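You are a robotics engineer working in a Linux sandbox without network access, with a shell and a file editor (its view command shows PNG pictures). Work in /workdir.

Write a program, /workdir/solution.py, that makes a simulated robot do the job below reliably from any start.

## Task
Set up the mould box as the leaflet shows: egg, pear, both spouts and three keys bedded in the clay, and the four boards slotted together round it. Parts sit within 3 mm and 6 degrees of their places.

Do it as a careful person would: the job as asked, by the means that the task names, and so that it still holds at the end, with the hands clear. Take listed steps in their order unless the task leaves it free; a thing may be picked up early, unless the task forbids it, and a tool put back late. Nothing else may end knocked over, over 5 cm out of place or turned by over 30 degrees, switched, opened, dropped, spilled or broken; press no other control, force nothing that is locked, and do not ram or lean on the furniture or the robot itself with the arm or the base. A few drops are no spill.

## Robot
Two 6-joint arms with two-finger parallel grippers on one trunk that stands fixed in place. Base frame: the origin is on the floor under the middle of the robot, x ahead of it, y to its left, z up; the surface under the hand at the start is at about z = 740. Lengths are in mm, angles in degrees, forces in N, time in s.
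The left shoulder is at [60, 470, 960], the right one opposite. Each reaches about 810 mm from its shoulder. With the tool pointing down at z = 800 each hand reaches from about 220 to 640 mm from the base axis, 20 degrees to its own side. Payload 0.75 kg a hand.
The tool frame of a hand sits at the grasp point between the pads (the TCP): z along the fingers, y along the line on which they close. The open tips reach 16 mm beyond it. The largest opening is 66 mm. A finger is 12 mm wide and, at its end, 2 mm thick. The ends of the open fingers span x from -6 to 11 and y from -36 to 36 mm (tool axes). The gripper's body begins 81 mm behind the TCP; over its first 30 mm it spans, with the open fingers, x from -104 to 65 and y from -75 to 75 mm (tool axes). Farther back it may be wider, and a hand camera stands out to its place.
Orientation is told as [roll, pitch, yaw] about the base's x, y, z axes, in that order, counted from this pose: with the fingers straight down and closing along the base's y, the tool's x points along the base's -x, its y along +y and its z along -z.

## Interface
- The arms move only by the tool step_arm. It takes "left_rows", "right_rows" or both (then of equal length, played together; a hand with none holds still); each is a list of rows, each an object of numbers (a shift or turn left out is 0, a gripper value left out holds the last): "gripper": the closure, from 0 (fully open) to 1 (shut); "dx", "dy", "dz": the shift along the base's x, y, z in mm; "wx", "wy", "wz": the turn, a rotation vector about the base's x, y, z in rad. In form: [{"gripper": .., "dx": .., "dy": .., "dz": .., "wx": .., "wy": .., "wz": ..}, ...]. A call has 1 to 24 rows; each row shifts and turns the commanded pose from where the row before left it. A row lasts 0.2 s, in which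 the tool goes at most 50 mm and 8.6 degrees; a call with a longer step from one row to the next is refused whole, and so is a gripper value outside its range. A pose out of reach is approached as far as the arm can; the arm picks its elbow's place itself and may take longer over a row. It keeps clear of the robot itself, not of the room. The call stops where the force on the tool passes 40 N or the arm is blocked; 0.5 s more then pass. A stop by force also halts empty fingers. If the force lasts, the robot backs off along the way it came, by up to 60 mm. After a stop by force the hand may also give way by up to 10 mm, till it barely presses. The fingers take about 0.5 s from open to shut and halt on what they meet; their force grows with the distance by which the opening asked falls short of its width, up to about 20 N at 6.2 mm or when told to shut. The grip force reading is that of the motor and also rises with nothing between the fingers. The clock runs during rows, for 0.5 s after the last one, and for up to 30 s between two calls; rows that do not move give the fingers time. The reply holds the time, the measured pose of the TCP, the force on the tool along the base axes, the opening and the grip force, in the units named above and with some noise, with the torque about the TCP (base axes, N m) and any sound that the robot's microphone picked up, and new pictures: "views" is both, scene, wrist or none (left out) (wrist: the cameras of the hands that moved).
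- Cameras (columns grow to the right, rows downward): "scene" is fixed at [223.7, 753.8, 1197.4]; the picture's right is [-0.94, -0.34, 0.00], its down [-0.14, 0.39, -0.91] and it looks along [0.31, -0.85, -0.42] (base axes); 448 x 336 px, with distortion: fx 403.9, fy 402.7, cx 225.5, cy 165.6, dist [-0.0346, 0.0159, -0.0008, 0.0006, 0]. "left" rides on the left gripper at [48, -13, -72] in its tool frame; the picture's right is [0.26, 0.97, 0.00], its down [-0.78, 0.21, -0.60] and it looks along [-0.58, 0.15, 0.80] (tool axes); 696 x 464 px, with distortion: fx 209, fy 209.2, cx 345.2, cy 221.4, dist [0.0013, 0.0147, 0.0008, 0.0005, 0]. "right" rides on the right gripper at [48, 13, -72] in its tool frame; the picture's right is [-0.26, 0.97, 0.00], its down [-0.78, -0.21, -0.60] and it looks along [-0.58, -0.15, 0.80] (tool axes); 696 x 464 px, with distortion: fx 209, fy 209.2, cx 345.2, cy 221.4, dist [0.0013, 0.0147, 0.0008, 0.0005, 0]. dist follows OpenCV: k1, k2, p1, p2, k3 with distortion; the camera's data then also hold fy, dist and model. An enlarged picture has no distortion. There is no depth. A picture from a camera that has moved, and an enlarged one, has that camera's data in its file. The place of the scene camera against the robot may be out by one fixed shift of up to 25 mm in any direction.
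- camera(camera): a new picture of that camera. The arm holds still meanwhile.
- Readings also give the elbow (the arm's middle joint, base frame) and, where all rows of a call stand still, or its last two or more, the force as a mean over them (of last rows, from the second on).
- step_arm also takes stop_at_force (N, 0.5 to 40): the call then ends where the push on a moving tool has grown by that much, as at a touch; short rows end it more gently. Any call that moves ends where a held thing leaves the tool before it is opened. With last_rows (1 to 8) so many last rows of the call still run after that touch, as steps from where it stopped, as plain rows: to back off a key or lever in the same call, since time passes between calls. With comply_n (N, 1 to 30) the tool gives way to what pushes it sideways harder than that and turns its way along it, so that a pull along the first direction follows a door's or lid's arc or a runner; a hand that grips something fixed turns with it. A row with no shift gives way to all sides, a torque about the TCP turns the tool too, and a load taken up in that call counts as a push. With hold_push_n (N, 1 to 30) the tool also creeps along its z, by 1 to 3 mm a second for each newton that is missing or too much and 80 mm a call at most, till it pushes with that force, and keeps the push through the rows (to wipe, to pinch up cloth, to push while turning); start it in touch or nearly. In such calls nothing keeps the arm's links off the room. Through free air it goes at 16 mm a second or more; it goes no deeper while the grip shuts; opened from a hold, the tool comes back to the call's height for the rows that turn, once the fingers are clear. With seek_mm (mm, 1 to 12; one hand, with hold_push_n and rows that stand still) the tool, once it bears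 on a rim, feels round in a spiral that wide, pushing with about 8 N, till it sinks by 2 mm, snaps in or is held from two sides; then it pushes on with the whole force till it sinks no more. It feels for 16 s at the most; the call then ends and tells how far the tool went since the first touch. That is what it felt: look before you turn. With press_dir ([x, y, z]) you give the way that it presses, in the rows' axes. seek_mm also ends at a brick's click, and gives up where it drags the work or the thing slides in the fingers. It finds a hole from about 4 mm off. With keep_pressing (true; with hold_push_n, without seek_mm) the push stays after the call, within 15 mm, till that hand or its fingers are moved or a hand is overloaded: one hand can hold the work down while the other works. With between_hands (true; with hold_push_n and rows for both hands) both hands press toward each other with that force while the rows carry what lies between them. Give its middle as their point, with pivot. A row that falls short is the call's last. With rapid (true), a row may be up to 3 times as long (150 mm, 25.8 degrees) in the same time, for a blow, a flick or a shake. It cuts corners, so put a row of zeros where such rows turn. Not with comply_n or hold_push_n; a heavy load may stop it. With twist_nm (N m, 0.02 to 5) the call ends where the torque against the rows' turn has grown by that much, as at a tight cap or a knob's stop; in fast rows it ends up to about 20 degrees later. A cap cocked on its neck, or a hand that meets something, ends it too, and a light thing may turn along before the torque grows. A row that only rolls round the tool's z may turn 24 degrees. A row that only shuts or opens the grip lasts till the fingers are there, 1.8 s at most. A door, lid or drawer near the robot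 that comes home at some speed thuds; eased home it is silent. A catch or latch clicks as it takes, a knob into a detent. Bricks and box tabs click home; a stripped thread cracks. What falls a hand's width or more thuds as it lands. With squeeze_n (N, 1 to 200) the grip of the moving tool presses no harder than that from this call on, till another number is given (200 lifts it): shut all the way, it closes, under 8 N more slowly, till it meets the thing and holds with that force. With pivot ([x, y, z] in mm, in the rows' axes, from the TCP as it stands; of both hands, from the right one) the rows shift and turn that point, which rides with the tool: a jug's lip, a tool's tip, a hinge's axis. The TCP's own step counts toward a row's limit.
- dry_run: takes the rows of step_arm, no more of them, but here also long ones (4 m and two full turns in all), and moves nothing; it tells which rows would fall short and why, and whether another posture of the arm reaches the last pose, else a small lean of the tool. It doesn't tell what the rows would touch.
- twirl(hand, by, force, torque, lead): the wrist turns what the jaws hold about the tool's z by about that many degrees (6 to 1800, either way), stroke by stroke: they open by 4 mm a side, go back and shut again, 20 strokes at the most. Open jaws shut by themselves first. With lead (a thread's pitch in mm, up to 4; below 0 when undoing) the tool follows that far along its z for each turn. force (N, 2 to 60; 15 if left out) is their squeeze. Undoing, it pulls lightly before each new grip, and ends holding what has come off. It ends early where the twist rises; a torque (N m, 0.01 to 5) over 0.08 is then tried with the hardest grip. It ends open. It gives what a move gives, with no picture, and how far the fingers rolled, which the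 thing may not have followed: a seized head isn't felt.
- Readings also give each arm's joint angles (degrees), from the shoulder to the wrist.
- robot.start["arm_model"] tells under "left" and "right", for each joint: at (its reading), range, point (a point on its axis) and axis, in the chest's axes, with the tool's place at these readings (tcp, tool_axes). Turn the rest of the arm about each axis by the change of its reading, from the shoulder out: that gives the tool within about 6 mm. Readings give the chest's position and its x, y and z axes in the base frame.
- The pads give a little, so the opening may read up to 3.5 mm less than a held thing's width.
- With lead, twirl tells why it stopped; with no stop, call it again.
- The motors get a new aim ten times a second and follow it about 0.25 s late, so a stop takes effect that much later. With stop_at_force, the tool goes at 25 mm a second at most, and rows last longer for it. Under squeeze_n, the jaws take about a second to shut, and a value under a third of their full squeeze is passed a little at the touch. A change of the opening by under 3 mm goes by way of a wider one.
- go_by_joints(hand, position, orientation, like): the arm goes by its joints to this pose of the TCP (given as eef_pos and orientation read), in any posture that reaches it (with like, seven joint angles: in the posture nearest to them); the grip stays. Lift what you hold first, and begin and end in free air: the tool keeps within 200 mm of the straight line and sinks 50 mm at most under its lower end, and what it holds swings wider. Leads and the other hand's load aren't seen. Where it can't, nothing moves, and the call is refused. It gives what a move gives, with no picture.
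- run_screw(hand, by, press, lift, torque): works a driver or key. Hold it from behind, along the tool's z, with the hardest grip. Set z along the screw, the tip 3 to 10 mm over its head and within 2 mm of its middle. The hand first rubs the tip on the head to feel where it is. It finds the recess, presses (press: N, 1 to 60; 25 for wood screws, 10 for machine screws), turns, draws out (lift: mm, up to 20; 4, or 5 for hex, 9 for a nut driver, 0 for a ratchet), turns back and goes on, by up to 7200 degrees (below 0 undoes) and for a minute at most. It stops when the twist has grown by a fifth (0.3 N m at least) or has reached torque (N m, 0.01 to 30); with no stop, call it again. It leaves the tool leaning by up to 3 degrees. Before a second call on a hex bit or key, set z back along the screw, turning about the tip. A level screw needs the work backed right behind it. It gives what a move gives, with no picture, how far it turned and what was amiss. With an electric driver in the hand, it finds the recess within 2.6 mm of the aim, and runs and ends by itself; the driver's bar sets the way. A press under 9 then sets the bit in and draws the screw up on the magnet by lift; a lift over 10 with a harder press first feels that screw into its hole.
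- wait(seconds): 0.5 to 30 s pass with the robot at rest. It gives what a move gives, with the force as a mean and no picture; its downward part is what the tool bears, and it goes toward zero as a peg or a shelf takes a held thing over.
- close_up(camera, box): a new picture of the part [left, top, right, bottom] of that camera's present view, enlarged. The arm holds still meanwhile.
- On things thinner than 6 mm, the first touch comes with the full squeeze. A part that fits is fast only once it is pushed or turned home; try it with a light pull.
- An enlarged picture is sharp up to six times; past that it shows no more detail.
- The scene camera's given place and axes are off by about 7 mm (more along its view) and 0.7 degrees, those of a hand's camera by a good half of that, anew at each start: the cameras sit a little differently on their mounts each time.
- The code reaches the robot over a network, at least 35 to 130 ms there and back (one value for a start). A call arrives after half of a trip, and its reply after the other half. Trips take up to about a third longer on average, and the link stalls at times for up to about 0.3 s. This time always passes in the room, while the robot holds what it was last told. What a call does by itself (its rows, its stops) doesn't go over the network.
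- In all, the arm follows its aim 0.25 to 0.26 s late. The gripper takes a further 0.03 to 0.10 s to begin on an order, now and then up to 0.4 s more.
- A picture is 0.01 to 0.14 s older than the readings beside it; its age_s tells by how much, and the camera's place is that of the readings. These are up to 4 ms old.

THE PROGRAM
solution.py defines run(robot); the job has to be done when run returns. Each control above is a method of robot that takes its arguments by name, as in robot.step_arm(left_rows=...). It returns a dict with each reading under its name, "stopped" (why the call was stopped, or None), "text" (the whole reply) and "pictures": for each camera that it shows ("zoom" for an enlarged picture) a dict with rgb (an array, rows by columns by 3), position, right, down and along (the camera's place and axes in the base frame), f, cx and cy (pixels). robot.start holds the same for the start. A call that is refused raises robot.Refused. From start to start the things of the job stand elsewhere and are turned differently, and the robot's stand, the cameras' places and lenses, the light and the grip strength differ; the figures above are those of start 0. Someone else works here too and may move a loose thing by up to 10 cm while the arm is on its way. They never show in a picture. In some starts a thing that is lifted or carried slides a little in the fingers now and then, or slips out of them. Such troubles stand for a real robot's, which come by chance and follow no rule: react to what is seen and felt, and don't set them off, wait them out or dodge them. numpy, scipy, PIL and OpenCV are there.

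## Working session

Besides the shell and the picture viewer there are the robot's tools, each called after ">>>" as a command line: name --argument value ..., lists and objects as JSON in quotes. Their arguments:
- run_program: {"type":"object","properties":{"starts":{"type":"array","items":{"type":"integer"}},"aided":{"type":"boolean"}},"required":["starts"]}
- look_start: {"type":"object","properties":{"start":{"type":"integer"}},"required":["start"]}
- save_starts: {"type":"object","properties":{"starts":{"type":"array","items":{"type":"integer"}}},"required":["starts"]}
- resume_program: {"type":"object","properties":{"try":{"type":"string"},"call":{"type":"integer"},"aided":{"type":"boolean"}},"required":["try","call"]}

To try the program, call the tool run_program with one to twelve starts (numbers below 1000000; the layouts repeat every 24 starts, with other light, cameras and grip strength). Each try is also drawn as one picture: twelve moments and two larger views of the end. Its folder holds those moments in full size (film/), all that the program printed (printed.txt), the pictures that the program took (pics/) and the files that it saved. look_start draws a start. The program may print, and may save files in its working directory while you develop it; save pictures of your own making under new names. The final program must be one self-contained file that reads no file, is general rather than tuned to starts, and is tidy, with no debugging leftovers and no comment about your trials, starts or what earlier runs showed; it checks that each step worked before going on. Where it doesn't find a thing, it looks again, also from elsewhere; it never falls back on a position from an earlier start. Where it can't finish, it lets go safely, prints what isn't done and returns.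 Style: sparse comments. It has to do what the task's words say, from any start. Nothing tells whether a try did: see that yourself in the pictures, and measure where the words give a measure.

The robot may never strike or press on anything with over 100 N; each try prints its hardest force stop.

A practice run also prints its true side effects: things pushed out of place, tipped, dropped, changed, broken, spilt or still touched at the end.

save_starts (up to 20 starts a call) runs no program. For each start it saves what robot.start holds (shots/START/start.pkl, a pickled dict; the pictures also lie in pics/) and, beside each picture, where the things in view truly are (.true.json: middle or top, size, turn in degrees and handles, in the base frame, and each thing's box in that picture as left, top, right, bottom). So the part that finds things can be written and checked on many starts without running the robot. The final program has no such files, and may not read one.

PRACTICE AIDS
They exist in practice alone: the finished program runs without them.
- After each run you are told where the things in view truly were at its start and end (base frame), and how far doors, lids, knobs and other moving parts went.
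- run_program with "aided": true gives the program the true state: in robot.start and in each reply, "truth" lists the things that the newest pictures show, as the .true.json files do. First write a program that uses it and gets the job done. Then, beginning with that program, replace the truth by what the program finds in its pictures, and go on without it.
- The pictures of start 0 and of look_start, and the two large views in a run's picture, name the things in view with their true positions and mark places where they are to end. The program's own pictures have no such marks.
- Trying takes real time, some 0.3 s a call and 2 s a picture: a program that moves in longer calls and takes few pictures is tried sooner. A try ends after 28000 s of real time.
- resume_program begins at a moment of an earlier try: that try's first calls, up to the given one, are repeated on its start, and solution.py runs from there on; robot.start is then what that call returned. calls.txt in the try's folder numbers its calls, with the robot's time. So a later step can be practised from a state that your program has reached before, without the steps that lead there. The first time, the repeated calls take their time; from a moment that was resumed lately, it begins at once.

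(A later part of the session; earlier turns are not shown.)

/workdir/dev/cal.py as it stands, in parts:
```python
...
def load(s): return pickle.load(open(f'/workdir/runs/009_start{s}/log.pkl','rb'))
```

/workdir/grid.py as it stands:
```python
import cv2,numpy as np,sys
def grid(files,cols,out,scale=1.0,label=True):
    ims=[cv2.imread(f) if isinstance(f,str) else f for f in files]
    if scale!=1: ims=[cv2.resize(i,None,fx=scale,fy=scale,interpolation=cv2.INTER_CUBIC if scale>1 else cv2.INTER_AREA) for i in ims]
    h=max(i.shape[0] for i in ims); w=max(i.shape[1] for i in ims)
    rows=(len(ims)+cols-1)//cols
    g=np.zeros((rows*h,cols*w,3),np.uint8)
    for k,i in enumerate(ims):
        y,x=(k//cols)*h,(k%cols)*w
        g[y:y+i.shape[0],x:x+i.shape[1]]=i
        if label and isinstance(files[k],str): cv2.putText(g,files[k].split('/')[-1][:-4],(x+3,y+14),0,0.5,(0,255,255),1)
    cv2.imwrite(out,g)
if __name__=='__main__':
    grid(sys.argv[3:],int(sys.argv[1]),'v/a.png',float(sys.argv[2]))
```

View /workdir/v/a.png

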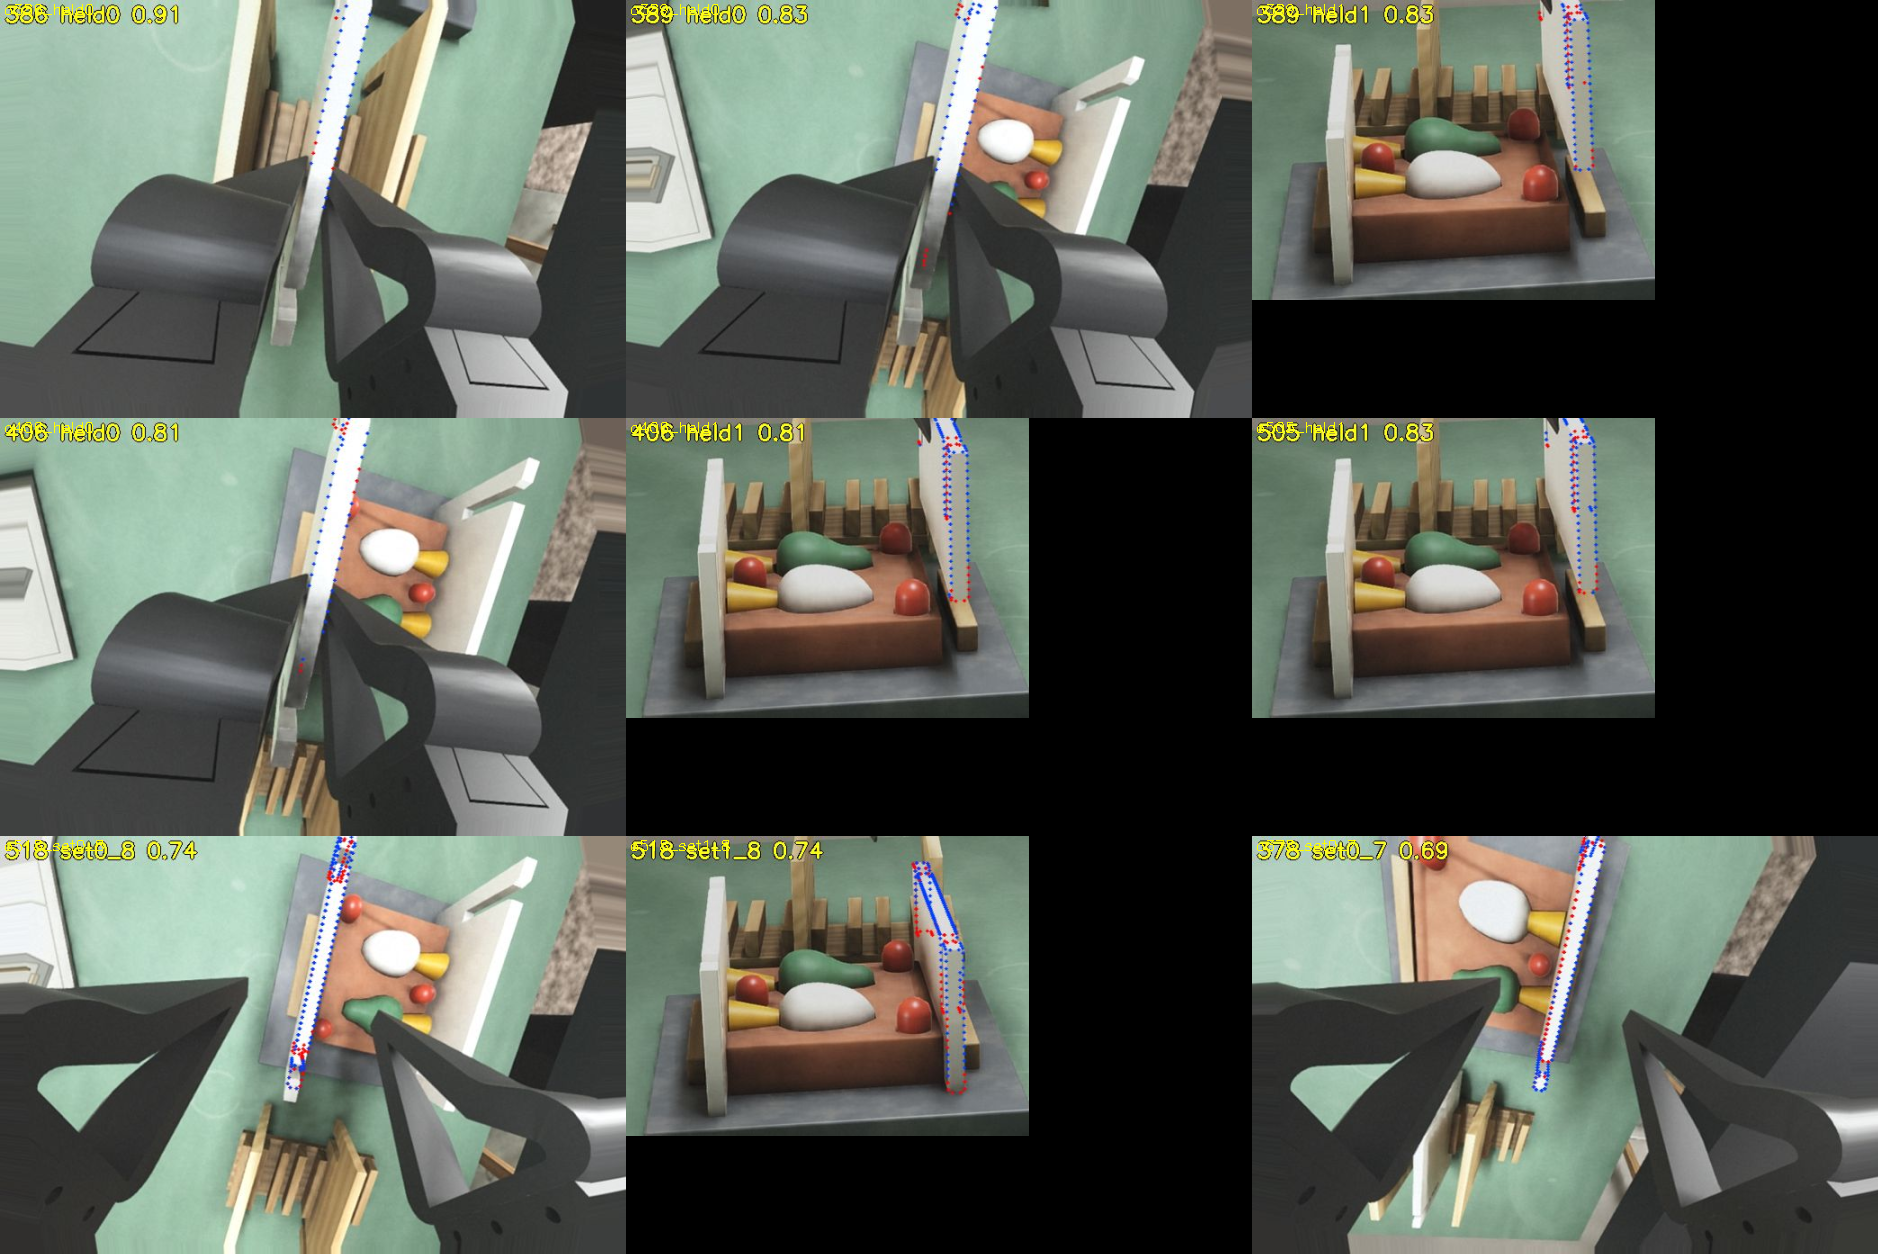

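```bash
cd /workdir/runs/022_start15; awk '$1>=520 && $1<=900' log.txt | grep -E "plan|deliv|lower|set |TROUBLE|refit" | sed 's/array//g; s/np.float64//g' | cut -c1-250 | head -40
```

```text
520   752 refit short [426.3 223.4 789.6]
526   761 delivery station 0 of 1 raised 0.00 at [422.1  47.7 831. ] lean 14 to 1 camx -1
542   791 lower False miss (([ 0.5,  0. , -0. ]), (0.43293541071620795)) [-0.7 -0.1 -0.5] [-1.4 -0.1 -1.1] [-0.1  1.2 -0.4] [-0.7  1.1  0.5] [-0.5  0.5  2.1] [-1.   1.3  0.2] [-2.2  1.   4.3] [-3.2  1.3  6.9] F [-3.1 -0.1 10.5]
560   818 lower False miss (([-0.6,  0.4, -0.7]), (0.742820911981335)) [-0.5 -1.   1.2] [-0.4 -0.6 -0.1] [-0.5 -0.  -2.8] [-0.   0.3 -0.1] [-0.7 -0.   4.1] [-1.1 -0.3  2.1] [-1.6 -0.1  3.7] [-2.6  0.6  5.6] [-3.6  1.3 13.5] F [-4.6  2.2 14.8]
576   841 lower False miss (([ 0.8, -0.9, -1.1]), (1.388260916108886)) [-0.2  1.   0.9] [-1.   0.5 -0.4] [-0.1 -0.1  0.6] [ 0.8  0.5 -0.5] [0.3 0.9 0.4] [-0.5  0.4  1.9] [-1.  -0.2  3. ] [-2.1 -0.4  5.6] [-2.4  0.4 14. ] F [-3.9  2.6 13.4]
598   874 lower False miss (([-0.6, -0.3, -0.2]), (0.3762529507540058)) [ 0.3 -0.  -1.5] [-0.8  0.4 -0. ] [-0.   1.  -0.8] [ 0.2 -0.2  0.3] [-0.4 -0.4  4.2] [-1.3  0.2  1.6] [-2.1  1.   4.6] [-3.1  1.1  7.4] F [-0.7 -0.3 11.7]
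615   900 lower False miss (([ 0.1, -0.5,  1.6]), (0.2795625550859399)) [-1.  -0.6  3.3] [-0.7  0.3  2.7] [-1.3 -0.3  2.7] [-1.  -0.   1.7] [-0.5  0.1  2.8] [-0.6  0.3  3.5] [-1.1  0.3  8.1] F [-0.9 -2.4 11.8]
616   903 TROUBLE the short doesn't go into its place
616   903 delivery station 12 of 18 raised 0.00 at [365.3 124.6 811.7] lean 9 to 45 camx -1
623   916 lower False miss None [-1.8  0.5  0.1] [-2.   0.   5.8] F [ 0.9 -1.9 13.3]
626   920 === plan 9 short left cost 0.32 1 at [363.4 122.1 818.6] lean 14 to -2 camx 0
628   924 refit short [373.2 129.8 784.6]
634   934 delivery station 0 of 1 raised 0.00 at [426.9  46.1 834.4] lean 15 to 4 camx -1
649   955 lower False miss (([ 0.1, -0.2,  0.1]), (0.44957847763781605)) [-0.5  0.2  0.5] [ 0.1  0.5 -0.6] [-0.6  0.6 -0.2] [-0.3  0.9 -0.1] [0.1 0.2 0.1] [-1.2  0.5  0.7] [-2.3  1.   4.4] [-3.3  1.3  7.2] F [-2.5 -0.3 12. ]
666   980 lower False miss (([-0. ,  0.4,  0.5]), (0.16383036896534733)) [-0.1  0.2 -0.4] [-0.9  0.1  0.7] [-1.4  0.5  0.6] [-0.2  0.4 -0.1] [0.2 1.  0. ] [-0.5  0.4  1. ] [-1.2  1.5  5.1] [-2.2  1.6  7.9] F [-3.4  0.4 12.8]
683  1006 lower False miss (([ 0.9, -0.6,  1.1]), (0.31749526994871113)) [-0.1 -0.1  0.8] [0.  0.3 0.8] [ 0.4  0.4 -0.4] [-0.7 -0.4  0.8] [-0.6  0.4  0. ] [-0.6  0.4  0.6] [-1.1 -0.1  5.1] [-2.6  0.5  7.4] F [-2.2  0.  11.2]
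698  1027 lower False miss (([-0.9, -0.7, -0.7]), (0.750981957724442)) [-0.8 -0.2  0.6] [-0.5  0.6 -1.6] [-1.1  0.9  1.3] [-1.1  1.3  0. ] [-0.1  1.1 -0.4] [-0.6  0.9  0.8] [-1.2  0.9  5.1] [-2.5  1.5  7.5] F [-1.6 -0.6 11.6]
714  1050 lower False miss (([ 0.6,  0.1, -0.7]), (0.24196902118033767)) [ 0.1 -0.   1.4] [-0.1 -0.3  0.5] [ 0.   0.2 -0.8] [-0.1  0.  -0.2] [-1.1  0.1  0.7] [-0.6  0.5  0.2] [-1.2  1.2  4.6] [-2.3  1.4  7.4] F [-3.2 -1.3 12.5]
715  1054 TROUBLE the short doesn't go into its place
715  1054 delivery station 12 of 18 raised 0.00 at [368.5 124.2 820. ] lean 12 to 5 camx -1
722  1066 lower True miss None [ 0.1 -1.2  1.7] [-0.7 -2.3  4.7] F [-1.8  1.4  8.5]
725  1070 === plan 9 short left cost 0.31 1 at [378.9 123.2 817.6] lean 14 to 180 camx 180
728  1080 refit short [369.7 123.4 783. ]
734  1090 delivery station 0 of 1 raised 0.00 at [423.1  46.5 832.4] lean 14 to 5 camx -1
749  1117 lower False miss (([-0.1,  0.2, -1.4]), (0.44021421952975653)) [ 0.1  0.2 -0.1] [-1.1  0.1  0.2] [-0.3  0.1  0.1] [-0.2  0.3 -0.1] [-0.9  0.4  0.1] [-0.7  0.7  0.3] [-1.2  0.9  4.9] [-2.9  1.2  7.2] F [-4.  -0.2 12.5]
767  1144 lower False miss (([-0.2, -0.1,  0.7]), (0.15802002467303625)) [ 0.3  0.4 -0.5] [-0.4  0.5  0.6] [-0.4  0.2  0.7] [-0.5  0.5  0.1] [-0.7  0.8  0.7] [-0.3  0.7  1.2] [-0.8  0.9  5.8] [-2.   0.9  8.3] F [-3.   0.1 12.6]
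784  1170 lower False miss (([ 0.7, -0.2,  0.3]), (0.23064736100914648)) [-1.1 -0.1  1. ] [-0.9  0.8  1.1] [-0.2  1.   0.4] [-1.   0.5 -0. ] [-1.1  0.2  0.5] [-0.9  0.1  0.9] [-1.1 -0.3  5.5] [-2.2 -0.1  8.3] F [-3.5  2.3 10.7]
802  1198 lower False miss (([-0.2, -0.2,  0.3]), (0.10639766520574655)) [-1.   0.   0.3] [-1.1  0.7 -0.6] [-0.5  1.2  1. ] [-1.1  1.1 -0.3] [-0.7  1.5  0.5] [-1.1  0.7  1.2] [-1.3  0.3  5.8] [-2.3  0.7  8.5] F [-2.9  1.1 12.8]
821  1227 lower False miss (([-0.6, -0.1,  0.7]), (0.449193649801172)) [-0.   1.1 -2. ] [-1.1  0.4  1.2] [-0.9  0.7  0.9] [-0.8  1.2  0.5] [-1.   1.   0.1] [-0.   0.5  0.9] [-0.2  0.4  5.7] [-1.9  0.9  8. ] F [-2.5  0.2 10.9]
822  1231 TROUBLE the short doesn't go into its place
822  1231 delivery station 12 of 18 raised 0.00 at [366.1 124.2 815.5] lean 13 to 6 camx -1
829  1244 lower True miss None [ 0.  -1.3  3.2] [-1.5 -0.9  3.3] F [-1.  -0.2  3.2]
832  1248 === plan 9 short left cost 0.32 1 at [377.5 122.4 816.2] lean 14 to -180 camx 180
835  1258 refit short [373.3 122.5 782.1]
842  1274 delivery station 0 of 1 raised 0.00 at [424.1  46.8 834.2] lean 14 to 0 camx -1
862  1312 lower False miss (([-0.4,  0.9,  1.2]), (0.3054908418851909)) [-0.4  0.7  0.8] [-0.8 -0.1  0.2] [0.2 0.6 0.6] [-0.4  0.4 -0.2] [ 0.   0.8 -0.7] [-0.9  0.3  1.1] [-1.9  1.2  3.6] [-3.   1.1  6.4] [-3.   1.  15.2] F [-5.5  3.  16.6]
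879  1338 lower False miss (([-0.8, -0.4, -0.8]), (0.6413490986479218)) [-1.4 -0.1  1.1] [ 0.1  1.  -0.3] [-0.9  0.8 -0. ] [-1.3  0.8  0.1] [-0.5  1.   0.9] [-0.3  1.   0.8] [-1.3  0.6  5.7] [-2.8  0.8  8.2] F [-4.7  0.9 14.4]
897  1366 lower False miss (([-0.7,  0.3, -0.5]), (0.5053463998782133)) [-0.2 -0.1 -0.5] [0.3 0.6 0.4] [ 1.2  0.4 -0.8] [-0.1  0.3  0.1] [ 0.5  0.8 -0. ] [-0.2  0.3  1.2] [-1.   0.4  5.7] [-2.2  1.   7.9] F [-3.6  0.4 12.2]
```

```bash
cd /workdir/runs/022_start7; grep -E "plan|deliv|lower|set |TROUBLE|slid|checkp|calibrated" log.txt | sed 's/array//g; s/np.float64//g' | cut -c1-270 | head -100
```

```text
 31    49 calibrated [ 463.2 -106.7  740.    -0.    -0.   -90.5] (([-1. ,  0.1,  0.1,  2.1,  1.4, -0.8]), ([-0.1, -0.1, -0.3, -0.2, -0.1, -0. ])) (([ 0.2, -0. ,  0. , -0.2,  2. ,  1.1]), ([ 0.5,  0.4, -0.2,  0.4, -0.5,  0. ]))
 49    83 checkpoint a
 56   102 slide right at [ 388.8 -103.3  783.1] lean 1 to 65 camx -90 to [ 268.8 -102.2  783.1] gap 11.80
 64   117 slid (([11.6, -2.4,  0.8]), ([11.1,  6.6, -4.4])) (([11.7, -6.2,  1.9]), ([10.4,  4.7, -4.3])) (([11.9, -6.1,  2.6]), ([11.8,  2.4, -1.7])) (([10.6, -5.6,  2.9]), ([13. ,  0.4, -0.7])) (([ 9.7, -4.3,  3.2]), ([10.4, -1.2,  2.9])) (([10.2, -3.7,  3. ]), ([11.8,
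 69   123 checkpoint 0
 69   123 === plan 0 egg right cost 2.01 1 at [ 636.2 -321.4  772.7] lean 17 to 32 camx 47
 79   147 delivery station 0 of 1 raised 5.94 at [353.4 -82.2 797.1] lean 3 to -44 camx -2
 88   168 lower True miss (([ 1.4, -0.4,  5.3]), (1.4596769813726498)) [ 0.5 -0.2 -0.4] [ 0.2 -0.1  0.2] F [0.  0.4 3.7]
 94   172 set 0 egg True 0.96 off [0.1 0.  1.1] turn 0.82 2
 94   172 checkpoint 1
 94   172 === plan 1 pear right cost 2.84 1 at [ 361.2 -245.4  773.1] lean 12 to 133 camx -159
104   193 delivery station 0 of 1 raised 7.73 at [ 359.9 -141.5  796.6] lean 15 to -174 camx -2
114   212 lower True miss (([-0.5, -0.1,  5.1]), (0.7328653244303648)) [ 0.3 -0.4  0.7] [ 0.1 -0.6  0.8] F [-0.5  0.8  0.4]
120   217 set 1 pear True 0.83 off [ 0.5 -0.5  0.9] turn 2.64 2
120   217 checkpoint 2
120   217 === plan 2 spout right cost 1.24 1 at [ 443.9 -452.6  788.7] lean 4 to 89 camx -179
130   238 delivery station 0 of 1 raised 2.97 at [397.5 -83.  799.6] lean 2 to 95 camx 179
141   252 lower True miss (([-0.4,  0. , -0. ]), (0.7294907356274853)) [-0.2 -0.   0.8] [ 0.7  0.4 -0.1] F [-0.1  0.   1.8]
147   256 set 2 spout False 0.80 off [ 0.9  2.4 -1.6] turn 1.96 2
153   268 lower True miss None [0.2 0.8 0.6] [0.6 0.6 0.3] [ 0.9  0.5 -0.7] F [0.  1.1 1.9]
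153   268 slide right at [421.  -81.2 802.8] lean 0 to 173 camx -90 to [407.1 -80.  803.5] gap 0.00
155   271 slid (([ 3.1, -1.8,  0. ]), ([ 4.3,  4.4, -1.7])) (([ 2.2, -2.1,  0.3]), ([ 3. ,  2.2, -0.5])) gap 0.00
161   276 set 2 spout True 0.96 off [-0.5 -0.3 -0.4] turn 0.55 2
161   276 checkpoint 3
161   276 === plan 3 spout right cost 1.42 1 at [ 441.2 -343.1  788.4] lean 4 to 98 camx -180
170   293 delivery station 0 of 1 raised 4.13 at [ 393.9 -143.   798.4] lean 2 to 109 camx -180
180   303 lower True miss (([ 0.6, -0.4, -0.1]), (0.38768394530788136)) [ 0.5  0.3 -0.4] [0.2 0.6 0. ] F [ 1.4 -0.4  3.8]
186   307 set 3 spout False 0.84 off [ 0.4  3.4 -1.2] turn 0.87 2
191   319 lower True miss None [0.3 1.  0.8] [0.  1.4 0.7] F [-0.1  0.3  1.4]
191   319 slide right at [ 422.7 -139.9  804.2] lean 0 to 81 camx -90 to [ 406.9 -139.6  803.5] gap 0.00
193   322 slid (([ 3.1, -1.6,  1.2]), ([ 3.7,  2.3, -0.8])) (([ 2.5, -1.7,  1.3]), ([ 3.8,  2.7, -1.2])) gap 0.00
199   326 set 3 spout True 0.94 off [-0.2  0.8 -0.8] turn 0.93 2
199   326 checkpoint 4
199   326 === plan 4 key right cost 0.83 1 at [ 611.4 -183.3  763.7] lean 20 to 12 camx 12
207   342 delivery station 0 of 1 raised 0.46 at [ 299.2 -159.2  801.4] lean 20 to -59 camx -59
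217   354 lower True miss (([ 0.2, -1. ,  0.5]), (0.9324928668430706)) [-0.6  0.6  1.4] [-1.3 -0.2  1.4] F [-2.5 -1.7  3.8]
223   358 set 4 key True 0.96 off [-0.  -0.2 -0. ] turn 1.37 2
223   358 checkpoint 5
223   358 === plan 5 key right cost 1.75 1 at [ 659.  -207.8  765.8] lean 30 to 12 camx 12
231   374 delivery station 0 of 1 raised 1.74 at [301.2 -49.9 799.3] lean 30 to -63 camx -63
242   388 lower True miss (([ 0.8, -0.5, -0.7]), (0.2269863960884112)) [ 0.   0.  -0.4] [ 0.1 -0.3 -0.1] F [1.2 0.7 1.4]
248   392 set 5 key True 1.00 off [ 0.1 -0.4  0.3] turn 2.55 2
248   392 checkpoint 6
248   392 === plan 6 key left cost 2.89 1 at [610.7  94.3 764.3] lean 35 to -44 camx -44
258   416 TROUBLE the left arm stopped: stopped in row 4 (left hand): the force on the tool passed its limit at 40 N (the readings are from after the stop); the commanded pose is now the measured one
260   420 === plan 6 key left cost 3.14 1 at [612.6  92.  762.8] lean 38 to -53 camx -51
268   436 TROUBLE the key is not in the hand
278   453 === plan 6 key right cost 20.43 40 at [452.   23.1 762.2] lean 19 to 70 camx 158
288   479 delivery station 24 of 40 raised 0.00 at [ 347.3 -259.4  761.5] lean 6 to 130 camx -90
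294   492 lower True miss 20.43 [0.5 1.1 0.6] [0.4 1.5 4. ] F [-2.3 -0.6 11.4]
297   497 === plan 6 key right cost 7.71 1 at [ 346.6 -271.5  765.6] lean 40 to 85 camx -87
305   512 delivery station 0 of 1 raised 3.67 at [ 394.8 -121.1  795.6] lean 50 to 116 camx 117
317   529 lower False miss (([0.5, 0.1, 1. ]), (0.3382635401787473)) [-1.4  2.8  5.1] [-2.2  4.5 11.2] F [-5.7 -2.9 16.9]
329   541 lower False miss (([-0.4,  0.8,  0.1]), (0.22706055815969606)) [-1.2  1.   5. ] [-2.7  3.9 10.9] F [-6.6 -3.1 16.7]
342   555 lower False miss (([-0.4,  0.3,  0.1]), (0.15166523114291347)) [-1.3  1.9  5.2] [-2.3  4.6 10.9] F [-7.6 -3.2 17.8]
353   565 lower False miss (([0.4, 0.2, 0.2]), (0.2275181801931796)) [-0.8  2.   5.6] [-2.   4.6 11.1] F [-6.  -3.4 16.3]
364   574 lower False miss (([ 0.2, -0.3,  0.2]), (0.2771225459086499)) [-0.4  2.3  6. ] [-1.5  4.3 11.5] F [-6.9 -3.  16.1]
365   576 TROUBLE the key doesn't go into its place
366   578 delivery station 14 of 39 raised 0.00 at [ 346.8 -263.6  758.5] lean 31 to 174 camx -4
373   596 lower True miss None [-0.1  1.1  0.5] [-0.5  1.2  1.2] F [-4.1 -2.8  6.7]
378   603 === plan 6 key right cost 8.45 1 at [ 354.2 -262.7  762.9] lean 40 to -175 camx -3
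386   616 TROUBLE the key can't be put down as it is held
387   618 delivery station 23 of 39 raised 0.00 at [ 345.3 -267.6  760.4] lean 40 to 85 camx -87
393   630 lower True miss None [-0.7 -0.7 -0.6] [-0.6 -0.3  0. ] F [-1.8 -0.1  2.5]
398   638 === plan 6 key right cost 9.05 40 at [ 344.9 -271.5  761. ] lean 45 to 86 camx -86
400   644 TROUBLE the key is not where it was
408   658 === plan 6 key right cost 9.46 40 at [ 350.6 -274.6  760.4] lean 38 to 84 camx -88
416   678 delivery station 25 of 40 raised 0.00 at [ 488.1 -223.8  761.7] lean 29 to 120 camx -61
423   691 lower True miss 9.46 [-0.4  0.5  0.4] [-0.4  0.8  1.7] F [-3.5 -2.4  3.4]
426   695 === plan 6 key right cost 5.51 1 at [ 490.8 -226.6  762.7] lean 45 to 120 camx -60
434   708 delivery station 0 of 1 raised 4.00 at [ 396.8 -119.9  794.3] lean 45 to 125 camx 125
446   727 lower False miss (([-0.5,  0.1, -0.6]), (0.22619828549443358)) [-0.4 -0.3  0.3] [-1.   0.1  5.1] F [-5.3 -6.2  7.5]
456   734 lower True miss (([-0.5,  0.6, -0.7]), (0.25266208336803375)) [-0.7 -0.6  0.2] [-1.1 -0.6  4.7] F [-4.  -5.5  6. ]
462   738 set 6 key True 0.99 off [0.4 0.5 0.4] turn 3.13 2
466   742 set 0 egg True 0.92 off [-0.2  0.3  0.9] turn 0.85 2
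467   742 set 1 pear True 0.81 off [0.2 0.4 0.7] turn 2.00 2
468   742 set 3 spout False 0.83 off [ 0.5 10.  -2.4] turn 1.51 2
469   742 set 2 spout False 0.86 off [ 0.1 10.7 -2.3] turn 0.65 2
470   742 set 4 key True 0.98 off [0.  0.3 0.2] turn 3.85 2
471   742 set 5 key True 0.98 off [-0.1  0.1  0. ] turn 2.12 2
472   742 set 6 key True 0.92 off [0.2 0.9 0.1] turn 2.80 2
478   757 lower True miss None [-0.6  0.1  1.1] [-0.2 -0.4 -0.3] F [-0.5  0.5  0.5]
478   757 slide right at [429.5 -86.1 803.2] lean 0 to 116 camx 90 to [408.3 -85.8 803.5] gap 0.00
481   761 slid (([ 0.8,  0.4, -0.8]), ([ 4.7,  3.9, -2.1])) (([ 3.3, -0.2,  1.9]), ([ 5.4,  4. , -0.4])) (([ 2.2, -0.7,  1.9]), ([ 4.6,  4.7, -1.3])) gap 0.00
487   765 set 2 spout False 0.94 off [ 0.6  1.6 -0.4] turn 0.92 2
493   775 lower True miss None [-0.  -0.4  0.6] [-0.5  0.4  0.2] [-0.7  0.4  1.9] F [0.9 1.5 1.6]
493   775 slide right at [420.8 -84.4 805.4] lean 0 to 111 camx 90 to [407.8 -84.8 803.5] gap 0.00
495   778 slid (([ 2.8, -1. ,  0.3]), ([ 4.4,  4.7, -0.5])) (([ 1.8, -1.4,  1. ]), ([ 3.2,  1.6, -0.4])) gap 0.00
501   782 set 2 spout True 0.97 off [ 0.5  0.1 -0.1] turn 1.16 2
507   793 lower True miss None [-0.8 -0.1  0.7] [-0.7  0.5  0.8] [0.1 0.4 0.3] F [0.7 0.9 1.9]
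507   793 slide right at [ 427.8 -145.8  803.8] lean 0 to 158 camx 90 to [ 406.4 -145.2  803.5] gap 0.00
510   797 slid (([ 1.4, -0.5,  0.7]), ([ 3.9,  3.4, -1.4])) (([ 2.9, -0.9,  2.4]), ([ 4.6,  3.8, -1.4])) (([ 2.7, -0.8,  2.5]), ([ 4.4,  2.6, -1. ])) gap 0.00
516   802 set 3 spout True 0.97 off [ 0.7  1.2 -0.5] turn 0.92 2
520   804 set 0 egg True 0.94 off [0.3 0.1 1.1] turn 0.08 2
521   804 set 1 pear True 0.90 off [ 0.9 -0.   0.8] turn 1.53 2
522   804 set 3 spout True 0.94 off [ 1.1  1.5 -0.4] turn 0.69 2
523   804 set 2 spout True 0.99 off [ 0.4  0.4 -0.2] turn 0.71 2
524   804 set 4 key True 0.96 off [0.5 0.3 0.2] turn 3.71 2
525   804 set 5 key True 1.00 off [ 0.6 -0.2  0.4] turn 2.63 2
526   804 set 6 key True 0.98 off [0.9 0.6 0.5] turn 1.29 2
```

```bash
cd /workdir/runs/022_start7; awk '$1>526' log.txt | grep -E "plan|deliv|lower|set |TROUBLE|slid|checkp|refit" | sed 's/array//g; s/np.float64//g' | cut -c1-270 | head -36; echo; awk '$1>=248 && $1<=290' log.txt | grep -vE " mould " | sed 's/array//g; s/np.float64//g' | cut -c1-220; sed -n '250,260p' calls.txt | cut -c1-200
```

```text
529   816 refit long [431.  168.4 789.2]
535   826 delivery station 0 of 1 raised 0.00 at [410.1 -89.6 827.7] lean 34 to -92 camx -91
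560   857 lower True miss (([ 0.5,  0. , -1. ]), (0.2316309790958081)) [ 0.1 -0.2 -0.4] [ 0.4 -0.1  0.2] [ 0.6 -0.6  0.3] [-1.7  3.2 -3.6] [-2.7  2.4 -2.7] [-2.5  2.7 -2.2] [-1.9  1.9 -0.5] [-0.5  1.6  3.8] F [-5.9  6.2  2.8]
565   862 set 7 long True 0.72 off [-1.3  1.5  0.1] turn 0.24 2
565   862 checkpoint 8
565   862 === plan 8 long left cost 0.80 1 at [338.6 167.  821.9] lean 21 to 86 camx 86
568   872 refit long [342.  174.1 789.7]
574   882 delivery station 0 of 1 raised 0.00 at [ 283.4 -101.7  830.5] lean 20 to -91 camx -91
590   909 lower True miss (([-0.3, -0.2,  0.3]), (0.7960968508124548)) [ 0.1 -0.7 -0.2] [ 1.  -1.5 -0.6] [ 0.2 -0.2 -0.7] [-0.3 -1.9 -0.4] [-0.6 -1.6 -1. ] [-0.1 -1.3 -0.5] [-0.3 -0.4 -0.5] [0.8 0.6 4. ] F [-0.4 -1.4  6.5]
595   913 set 8 long True 0.78 off [-2.6 -0.   0.8] turn 0.69 2
595   913 checkpoint 9
595   913 === plan 9 short right cost 2.75 1 at [295.4 166.4 819.5] lean 35 to 85 camx 85
600   928 TROUBLE the short is not where it was
600   928 === plan 9 short right cost 8.66 1 at [385.5 139.6 822.7] lean 35 to 85 camx -95
603   938 refit short [384.1 168.1 790. ]
610   949 delivery station 0 of 1 raised 0.00 at [ 378.3 -185.1  833.5] lean 35 to 178 camx -1
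630   981 lower True miss (([-0.1,  0.6,  0.6]), (0.25638266298338014)) [-0.3 -0.5  0.3] [-0.8 -0.1  0.6] [ 1.1 -0.7 -1.6] [0.4 0.3 0.6] [0.1 0.1 0.6] [-0.1  0.1 -0.3] [-0.4 -0.3  0.4] [-0.7 -0.3 -0.2] [-0.1 -0.3 -0.4] [-0.1 -0.5 -0.7] [ 0.2 -0.7  0.3] [ 0.3 -0.5  2.7] 
635   985 set 9 short True 0.90 off [-0.2  0.4  0.2] turn 0.51 2
635   985 checkpoint 10
635   985 TROUBLE no short was found
635   985 TROUBLE no short was found
635   985 TROUBLE no short was found
635   985 TROUBLE no short was found
635   985 TROUBLE no short was found
635   985 TROUBLE no short was found
635   985 TROUBLE no short was found
635   985 TROUBLE no short was found
635   985 TROUBLE no short was found
635   985 TROUBLE no short was found
635   985 TROUBLE no short was found
635   985 TROUBLE no short was found
635   985 TROUBLE no short was found
635   985 TROUBLE no short was found
635   985 TROUBLE no short was found
635   985 TROUBLE no short was found
635   985 TROUBLE no short was found

248   392 set 5 key True 1.00 off [ 0.1 -0.4  0.3] turn 2.55 2
248   392 checkpoint 6
248   392 === plan 6 key left cost 2.89 1 at [610.7  94.3 764.3] lean 35 to -44 camx -44
253   407 part key 0.72 82.93 [618.9  83.8 753. ] 74.95 89.90
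253   407 refit key [618.9  83.7 753.3]
257   415 arrive False [13.1 -0.6 30.7] [12.  -1.5 30.1] [11.4 -2.  29.9] way [-1.  1. -1.  1.  1. -1.] trim [-0.59, 2.0, 1.54, -0.33, -0.39, 0.12]
258   416 TROUBLE the left arm stopped: stopped in row 4 (left hand): the force on the tool passed its limit at 40 N (the readings are from after the stop); the commanded pose is now the measured one
260   420 === plan 6 key left cost 3.14 1 at [612.6  92.  762.8] lean 38 to -53 camx -51
262   422 part key 0.69 82.84 [618.5  83.8 753.2] 13.90 89.92
262   422 refit key [618.6  81.4 752.2]
266   432 arrive False [ 4.4  1.6 20.1] [ 2.4  0.2 12.5] [ 3.4  0.2 14. ] way [-1.  1. -1.  1.  1. -1.] trim [-0.88, 2.0, -0.11, 0.5, -0.15, -0.73]
268   436 TROUBLE the key is not in the hand
278   453 part key 0.89 105.60 [451.4  28.1 749.4] 159.22 5.54
278   453 === plan 6 key right cost 20.43 40 at [452.   23.1 762.2] lean 19 to 70 camx 158
281   466 part key 0.84 106.15 [451.4  27.4 749.6] 160.72 4.19
281   466 refit key [451.   27.4 750.5]
284   473 arrive True [ 1.7  0.1 -0.1] [ 1.2 -0.2 -0.4] way [ 1.  1. -1. -1. -1.  1.] trim [0.22, -0.32, 0.85, -0.21, -0.5, 0.56]
288   479 held key 1 0.65 98.63 gap 17.60 at [ 5.6  0.5 11.6] axis [0.996, 0.004, -0.084] shift [ 2.8  0.5 -3.5 -0.  -0.3  0.3] one [-0.1 -0.   0.2] 1.26
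288   479 delivery station 24 of 40 raised 0.00 at [ 347.3 -259.4  761.5] lean 6 to 130 camx -90
250 399.6 s step_arm
251 405.0 s step_arm
252 406.7 s step_arm
253 406.8 s close_up
254 408.6 s step_arm
255 410.8 s step_arm
256 413.0 s step_arm
257 415.2 s step_arm
258 416.5 s step_arm
259 417.5 s step_arm
260 419.9 s step_arm
```

```bash
cd /workdir; ls runs/022_start7 | grep -E "o(25|26|27|28|29|30|31|32)" | tr '\n' ' '; ls runs/022_start7/pics | wc -l; ls shots/7 shots/7/pics
```

```text
o253_key.jpg o262_key.jpg o278_key.jpg o281_key.jpg o288_held0.jpg o291_held0.jpg o299_key.jpg o305_held0.jpg o308_mould.jpg o310_held0.jpg o310_held1.jpg o310_mould.jpg o313_mould.jpg o315_held0.jpg o315_held1.jpg o315_mould.jpg o319_mould.jpg o321_held0.jpg o321_held1.jpg o321_mould.jpg o325_mould.jpg o327_held0.jpg o327_held1.jpg o327_mould.jpg 442
shots/7:
pics
start.pkl

shots/7/pics:
000_left.json
000_left.png
000_left.true.json
000_right.json
000_right.png
000_right.true.json
000_scene.json
000_scene.png
000_scene.true.json
```

```bash
cd /workdir; grep rack runs/022_start7/log.txt | cut -c1-150; ls runs/022_start7/*rack*; python3 grid.py 3 0.9 runs/022_start7/o0*_rack.jpg runs/022_start7/o253_key.jpg runs/022_start7/o315_held0.jpg runs/022_start7/o315_held1.jpg runs/022_start7/o321_held0.jpg runs/022_start7/o635_set0_9.jpg; python3 - <<'E'
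import json
for t in json.load(open('/workdir/shots/7/pics/000_scene.true.json')): print(t)
E
```

```text
 49    83 rack 0.75 [362.  173.4 741.4   0.1  -0.3  86.8]
runs/022_start7/o049_rack.jpg
time_s
things
```

View /workdir/v/a.png

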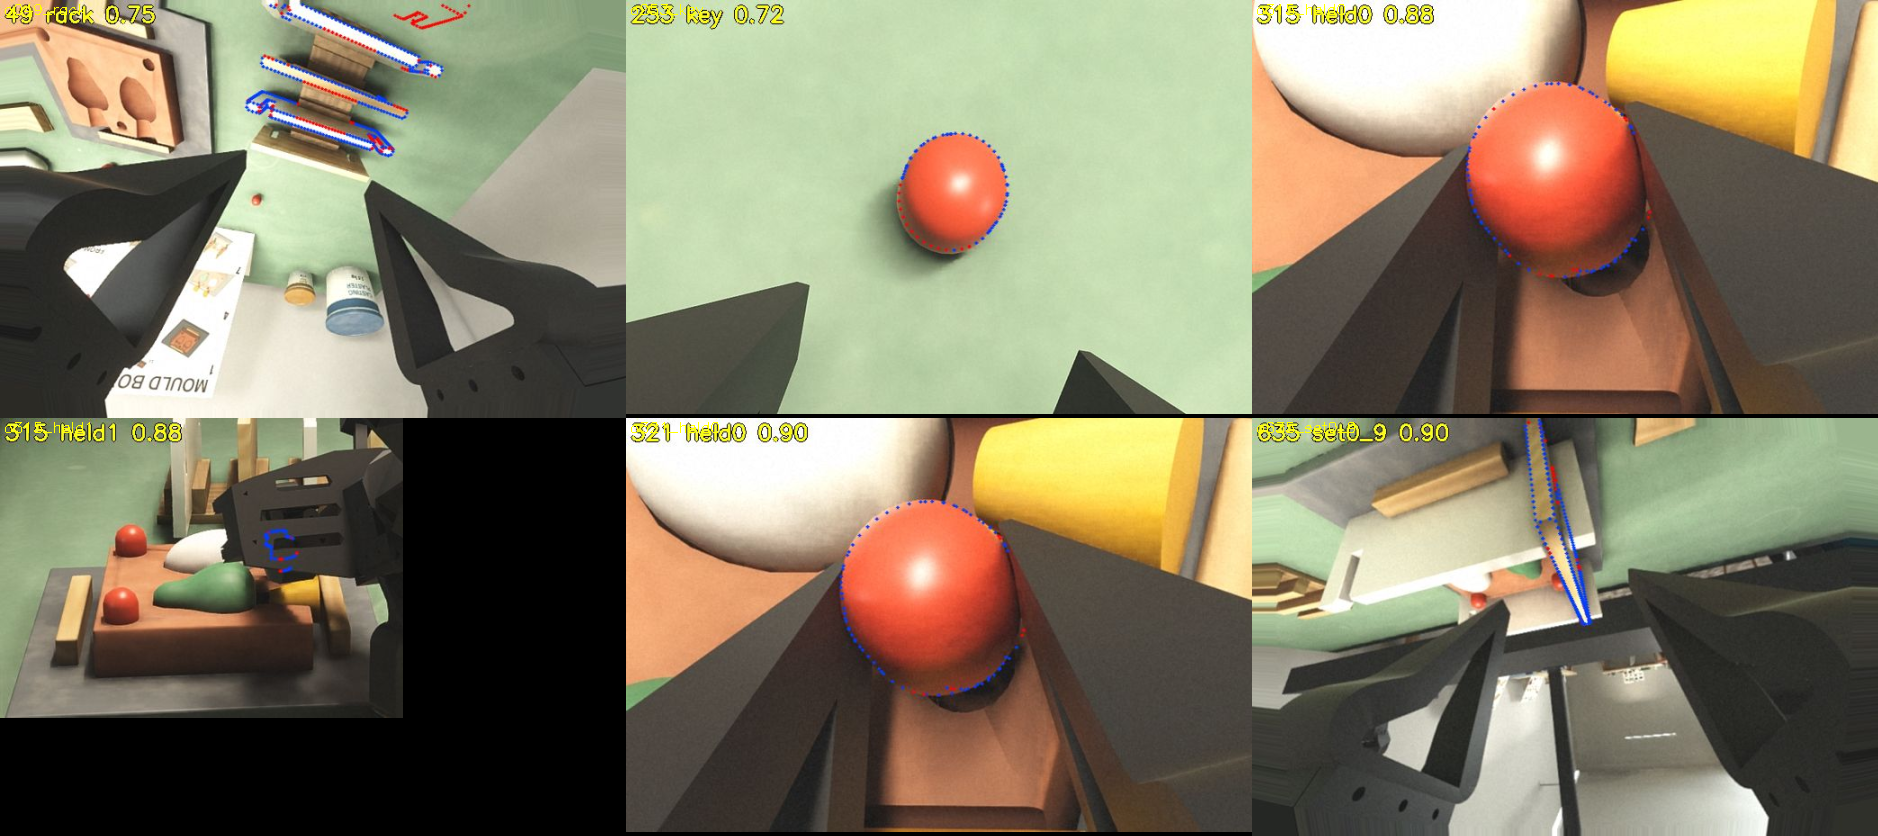

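```bash
cd /workdir; python3 - <<'E'
import json
for t in json.load(open('/workdir/shots/7/pics/000_scene.true.json'))['things']: print(str(t)[:230])
E
```

```text
{'name': 'mould board', 'centre': [471.0, -107.0, 763.0], 'size': [220.0, 200.0, 46.0], 'yaw': -90.0, 'tilt': 0, 'foot_top_z': [740.0, 786.0], 'box': [195, 185, 298, 236]}
{'name': 'clay egg', 'centre': [645.0, -321.0, 759.0], 'size': [40.0, 52.0, 40.0], 'yaw': -40.0, 'tilt': 17, 'foot_top_z': [730.0, 787.0], 'box': [344, 232, 369, 259]}
{'name': 'pouring spout', 'centre': [444.0, -342.0, 774.0], 'size': [26.0, 27.0, 26.0], 'yaw': -89.0, 'tilt': 0, 'foot_top_z': [761.0, 787.0], 'box': [236, 243, 254, 259]}
{'name': 'clay pear', 'centre': [375.0, -241.0, 757.0], 'size': [42.0, 56.0, 42.0], 'yaw': 171.0, 'tilt': 78, 'foot_top_z': [723.0, 790.0], 'box': [184, 223, 214, 246]}
{'name': 'pouring spout', 'centre': [446.0, -452.0, 774.0], 'size': [26.0, 27.0, 26.0], 'yaw': -89.0, 'tilt': 0, 'foot_top_z': [761.0, 787.0], 'box': [247, 278, 270, 298]}
{'name': 'mould key', 'centre': [627.0, 85.0, 753.0], 'size': [19.0, 19.0, 26.0], 'yaw': -116.0, 'tilt': 0, 'foot_top_z': [740.0, 765.0], 'box': [283, 176, 290, 186]}
{'name': 'mould key', 'centre': [676.0, -207.0, 753.0], 'size': [19.0, 19.0, 26.0], 'yaw': -95.0, 'tilt': 0, 'foot_top_z': [740.0, 765.0], 'box': [341, 217, 351, 229]}
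{'name': 'mould key', 'centre': [625.0, -184.0, 753.0], 'size': [19.0, 19.0, 26.0], 'yaw': -124.0, 'tilt': 0, 'foot_top_z': [740.0, 765.0], 'box': [314, 213, 323, 226]}
{'name': 'long board', 'centre': [345.0, 173.0, 788.0], 'size': [188.0, 9.0, 80.0], 'yaw': -93.0, 'tilt': 0, 'foot_top_z': [748.0, 828.0], 'box': [180, 142, 188, 187]}
{'name': 'short board', 'centre': [391.0, 171.0, 788.0], 'size': [168.0, 9.0, 80.0], 'yaw': -93.0, 'tilt': 0, 'foot_top_z': [748.0, 828.0], 'box': [198, 143, 202, 185]}
{'name': 'long board', 'centre': [437.0, 168.0, 788.0], 'size': [188.0, 9.0, 80.0], 'yaw': -93.0, 'tilt': 0, 'foot_top_z': [748.0, 828.0], 'box': [214, 142, 219, 186]}
{'name': 'short board', 'centre': [483.0, 166.0, 788.0], 'size': [168.0, 9.0, 80.0], 'yaw': -93.0, 'tilt': 0, 'foot_top_z': [748.0, 828.0], 'box': [228, 143, 236, 184]}
{'name': 'board rack', 'centre': [414.0, 170.0, 754.0], 'size': [80.0, 180.0, 28.0], 'yaw': -93.0, 'tilt': 0, 'foot_top_z': [740.0, 768.0], 'box': [176, 165, 240, 183]}
{'name': 'model rest', 'centre': [431.0, -367.0, 755.0], 'size': [230.0, 80.0, 30.0], 'yaw': -89.0, 'tilt': 0, 'foot_top_z': [740.0, 770.0], 'box': [208, 233, 282, 327]}
{'name': 'key block', 'centre': [555.0, -335.0, 748.0], 'size': [150.0, 40.0, 16.0], 'yaw': -90.0, 'tilt': 0, 'foot_top_z': [740.0, 756.0], 'box': [285, 235, 335, 289]}
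```

```bash
cd /workdir; ls runs/022_start7/pics | head -12; ls runs/022_start7/film; python3 grid.py 3 0.95 runs/022_start7/pics/00[5-9]_*.png runs/022_start7/pics/03[2-6]_right.png shots/7/pics/000_scene.png
```

```text
000_left.json
000_left.png
000_right.json
000_right.png
000_scene.json
000_scene.png
003_zoom.json
003_zoom.png
004_left.json
004_left.png
008_zoom.json
008_zoom.png
00_0s.png
01_37s.png
02_81s.png
03_118s.png
04_179s.png
05_252s.png
06_314s.png
07_436s.png
08_605s.png
09_747s.png
10_876s.png
11_986s.png
```

View /workdir/runs/022_start7/film.png

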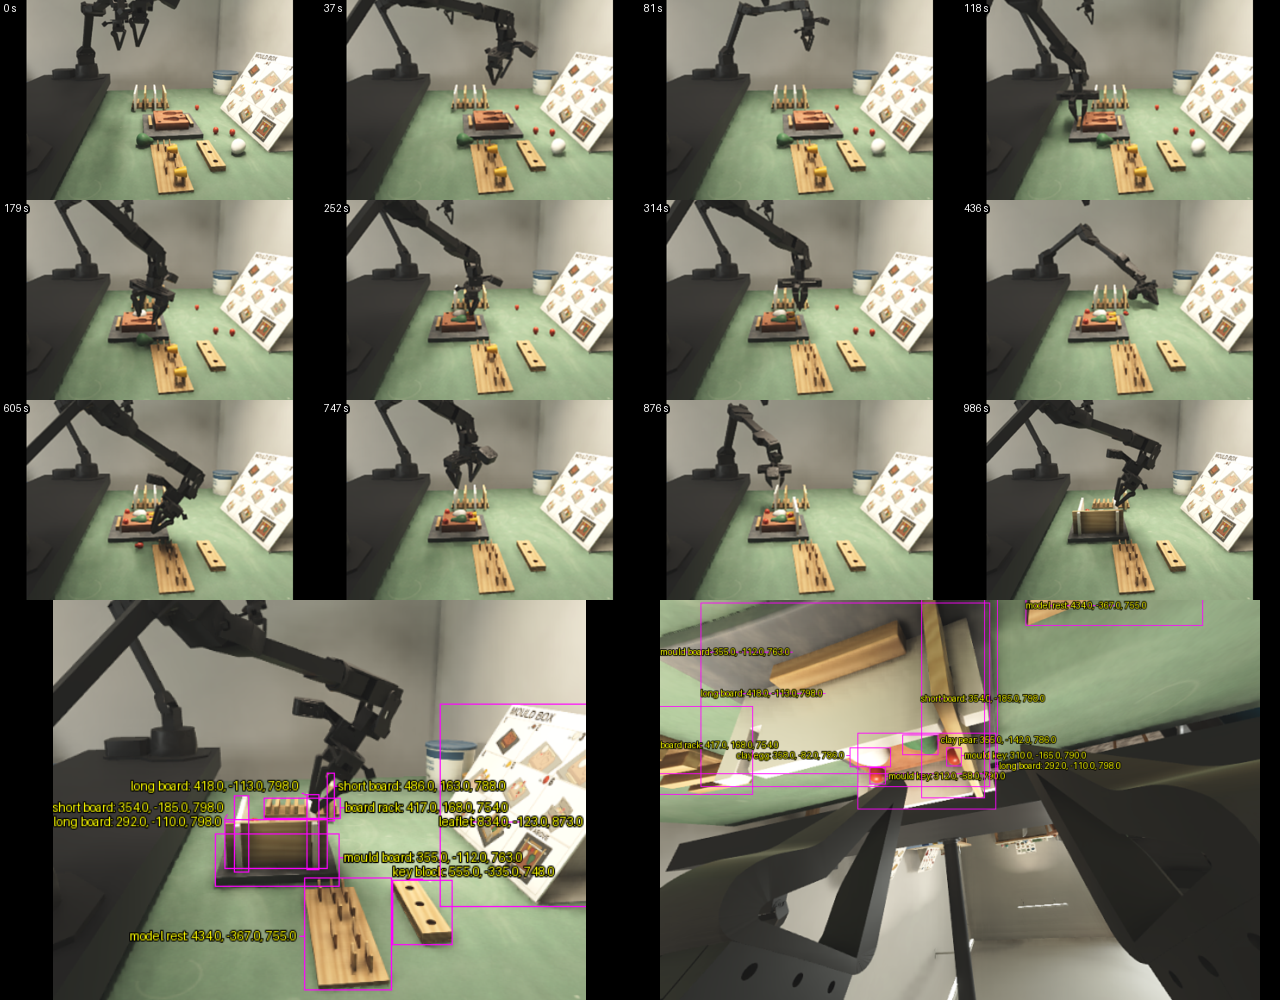

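```bash
cd /workdir; cat dev/t_pull.py dev/lay.py dev/t_plan.py; ls shots | tr '\n' ' '; cat grid.py | head -30
```

```text
from t_plan import *
f=lambda v:'%4.1f'%min(v,99) if np.isfinite(v) else '   X'
for i in range(24):
    W=things(i); M=next(t for t in W if t.kind=='mould'); B=[t for t in W if t.kind in BOARDS]; R=[t for t in W if t.kind=='rack']
    o='%2d mould %s %4.0f'%(i,M.pose[:2,3],heading(M.pose[:3,0])/DEG)
    if len(B)==4:
        c=np.mean([b.pose[:3,3] for b in B],0); ax=B[0].pose[:3,1]; ax=ax*np.sign(ax[0])
        far=max(B,key=lambda b:b.pose[:3,3]@ax)
        o+=' rack %s ax %4.0f far %-5s'%(c[:2].round(),heading(ax)/DEG,far.kind)
        for d in (0,20,40,60,80,110):
            best=np.inf
            for h in HANDS:
                u=unit((SHOULDER[h]-c)*[1,1,0])
                for v in (u,-ax):
                    best=min(best,rate_grasps(h,far.kind,shifted(far.pose,v*d),[(b.shape,shifted(b.pose,v*d)) for b in B if b is not far],False)[0].min())
            o+=f(best)
    else: o+=' '*63
    o+='  | long far/short:'
    for d in (0,20,40,60,80,110):
        P=shifted(M.pose,-X*d)
        o+=' '+f(max(min(rate_grasps(h,k,P@p,[(MOULD,P),PLATFORM],True)[0].min() for h in HANDS) for k,p in PLACES[7:]))
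    print(o,flush=True)
import json,numpy as np
def layout(i):
    seen={}
    for c in ('scene','left','right'):
        for t in json.load(open(f'/workdir/shots/{i}/pics/000_{c}.true.json'))['things']: seen[(t['name'],tuple(t['centre']))]=t
    return list(seen.values())
from lib import *
from lay import layout
NAME={'mould board':'mould','clay egg':'egg','clay pear':'pear','pouring spout':'spout','mould key':'key','long board':'long','short board':'short','board rack':'rack'}
def things(i):
    out=[]
    for t in layout(i):
        k=NAME.get(t['name']); c=t['centre']; a=t['yaw']*DEG
        if k in('mould','rack'): out.append(Thing(k,flat(*c[:2],a)))
        elif k in BOARDS: out.append(Thing(k,frame(c,rot(Z*a))))
        elif k=='key': out.append(Thing(k,resting(c,a+np.pi/2,0 if t['tilt']>45 else np.pi/2)))
        elif k: out.append(Thing(k,resting(c,a+np.pi/2,0 if k=='spout' else RESTS[k][0][1])))
    return out
if __name__=='__main__':
  for i in range(24):
    t0=time.time(); W=things(i); M=next(t for t in W if t.kind=='mould'); o=[]
    for kind,P in PLACES:
        goal=M.pose@P; best=None; pl={h:rate_grasps(h,kind,goal,[t.body for t in W if t.place is not None or t.kind!=kind]+[PLATFORM],True)[0] for h in HANDS}
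        for t in W:
            if t.kind==kind and t.place is None:
                pk={h:rate_grasps(h,kind,t.pose,[u.body for u in W if u is not t]+[PLATFORM],False)[0] for h in HANDS}
                c=min((pk[h]+pl[h]).min() for h in HANDS); key=(c,min(p.min() for p in pk.values()))
                if best is None or key<best[0]: best=(key,t)
        if best is None: o.append('    --     '); continue
        f=lambda v:'%2.0f'%min(v,99) if np.isfinite(v) else ' X'
        o.append('%s[%s,%s]'%(f(best[0][0]),f(best[0][1]),f(min(p.min() for p in pl.values())))); best[1].pose=goal; best[1].place=1
    print('%2d'%i,' '.join(o),'%.0fs'%(time.time()-t0),flush=True)
0 1 10 11 12 13 14 15 16 17 18 19 2 20 21 22 23 3 4 5 6 7 8 9 import cv2,numpy as np,sys
def grid(files,cols,out,scale=1.0,label=True):
    ims=[cv2.imread(f) if isinstance(f,str) else f for f in files]
    if scale!=1: ims=[cv2.resize(i,None,fx=scale,fy=scale,interpolation=cv2.INTER_CUBIC if scale>1 else cv2.INTER_AREA) for i in ims]
    h=max(i.shape[0] for i in ims); w=max(i.shape[1] for i in ims)
    rows=(len(ims)+cols-1)//cols
    g=np.zeros((rows*h,cols*w,3),np.uint8)
    for k,i in enumerate(ims):
        y,x=(k//cols)*h,(k%cols)*w
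        g[y:y+i.shape[0],x:x+i.shape[1]]=i
        if label and isinstance(files[k],str): cv2.putText(g,files[k].split('/')[-1][:-4],(x+3,y+14),0,0.5,(0,255,255),1)
    cv2.imwrite(out,g)
if __name__=='__main__':
    grid(sys.argv[3:],int(sys.argv[1]),'v/a.png',float(sys.argv[2]))
```

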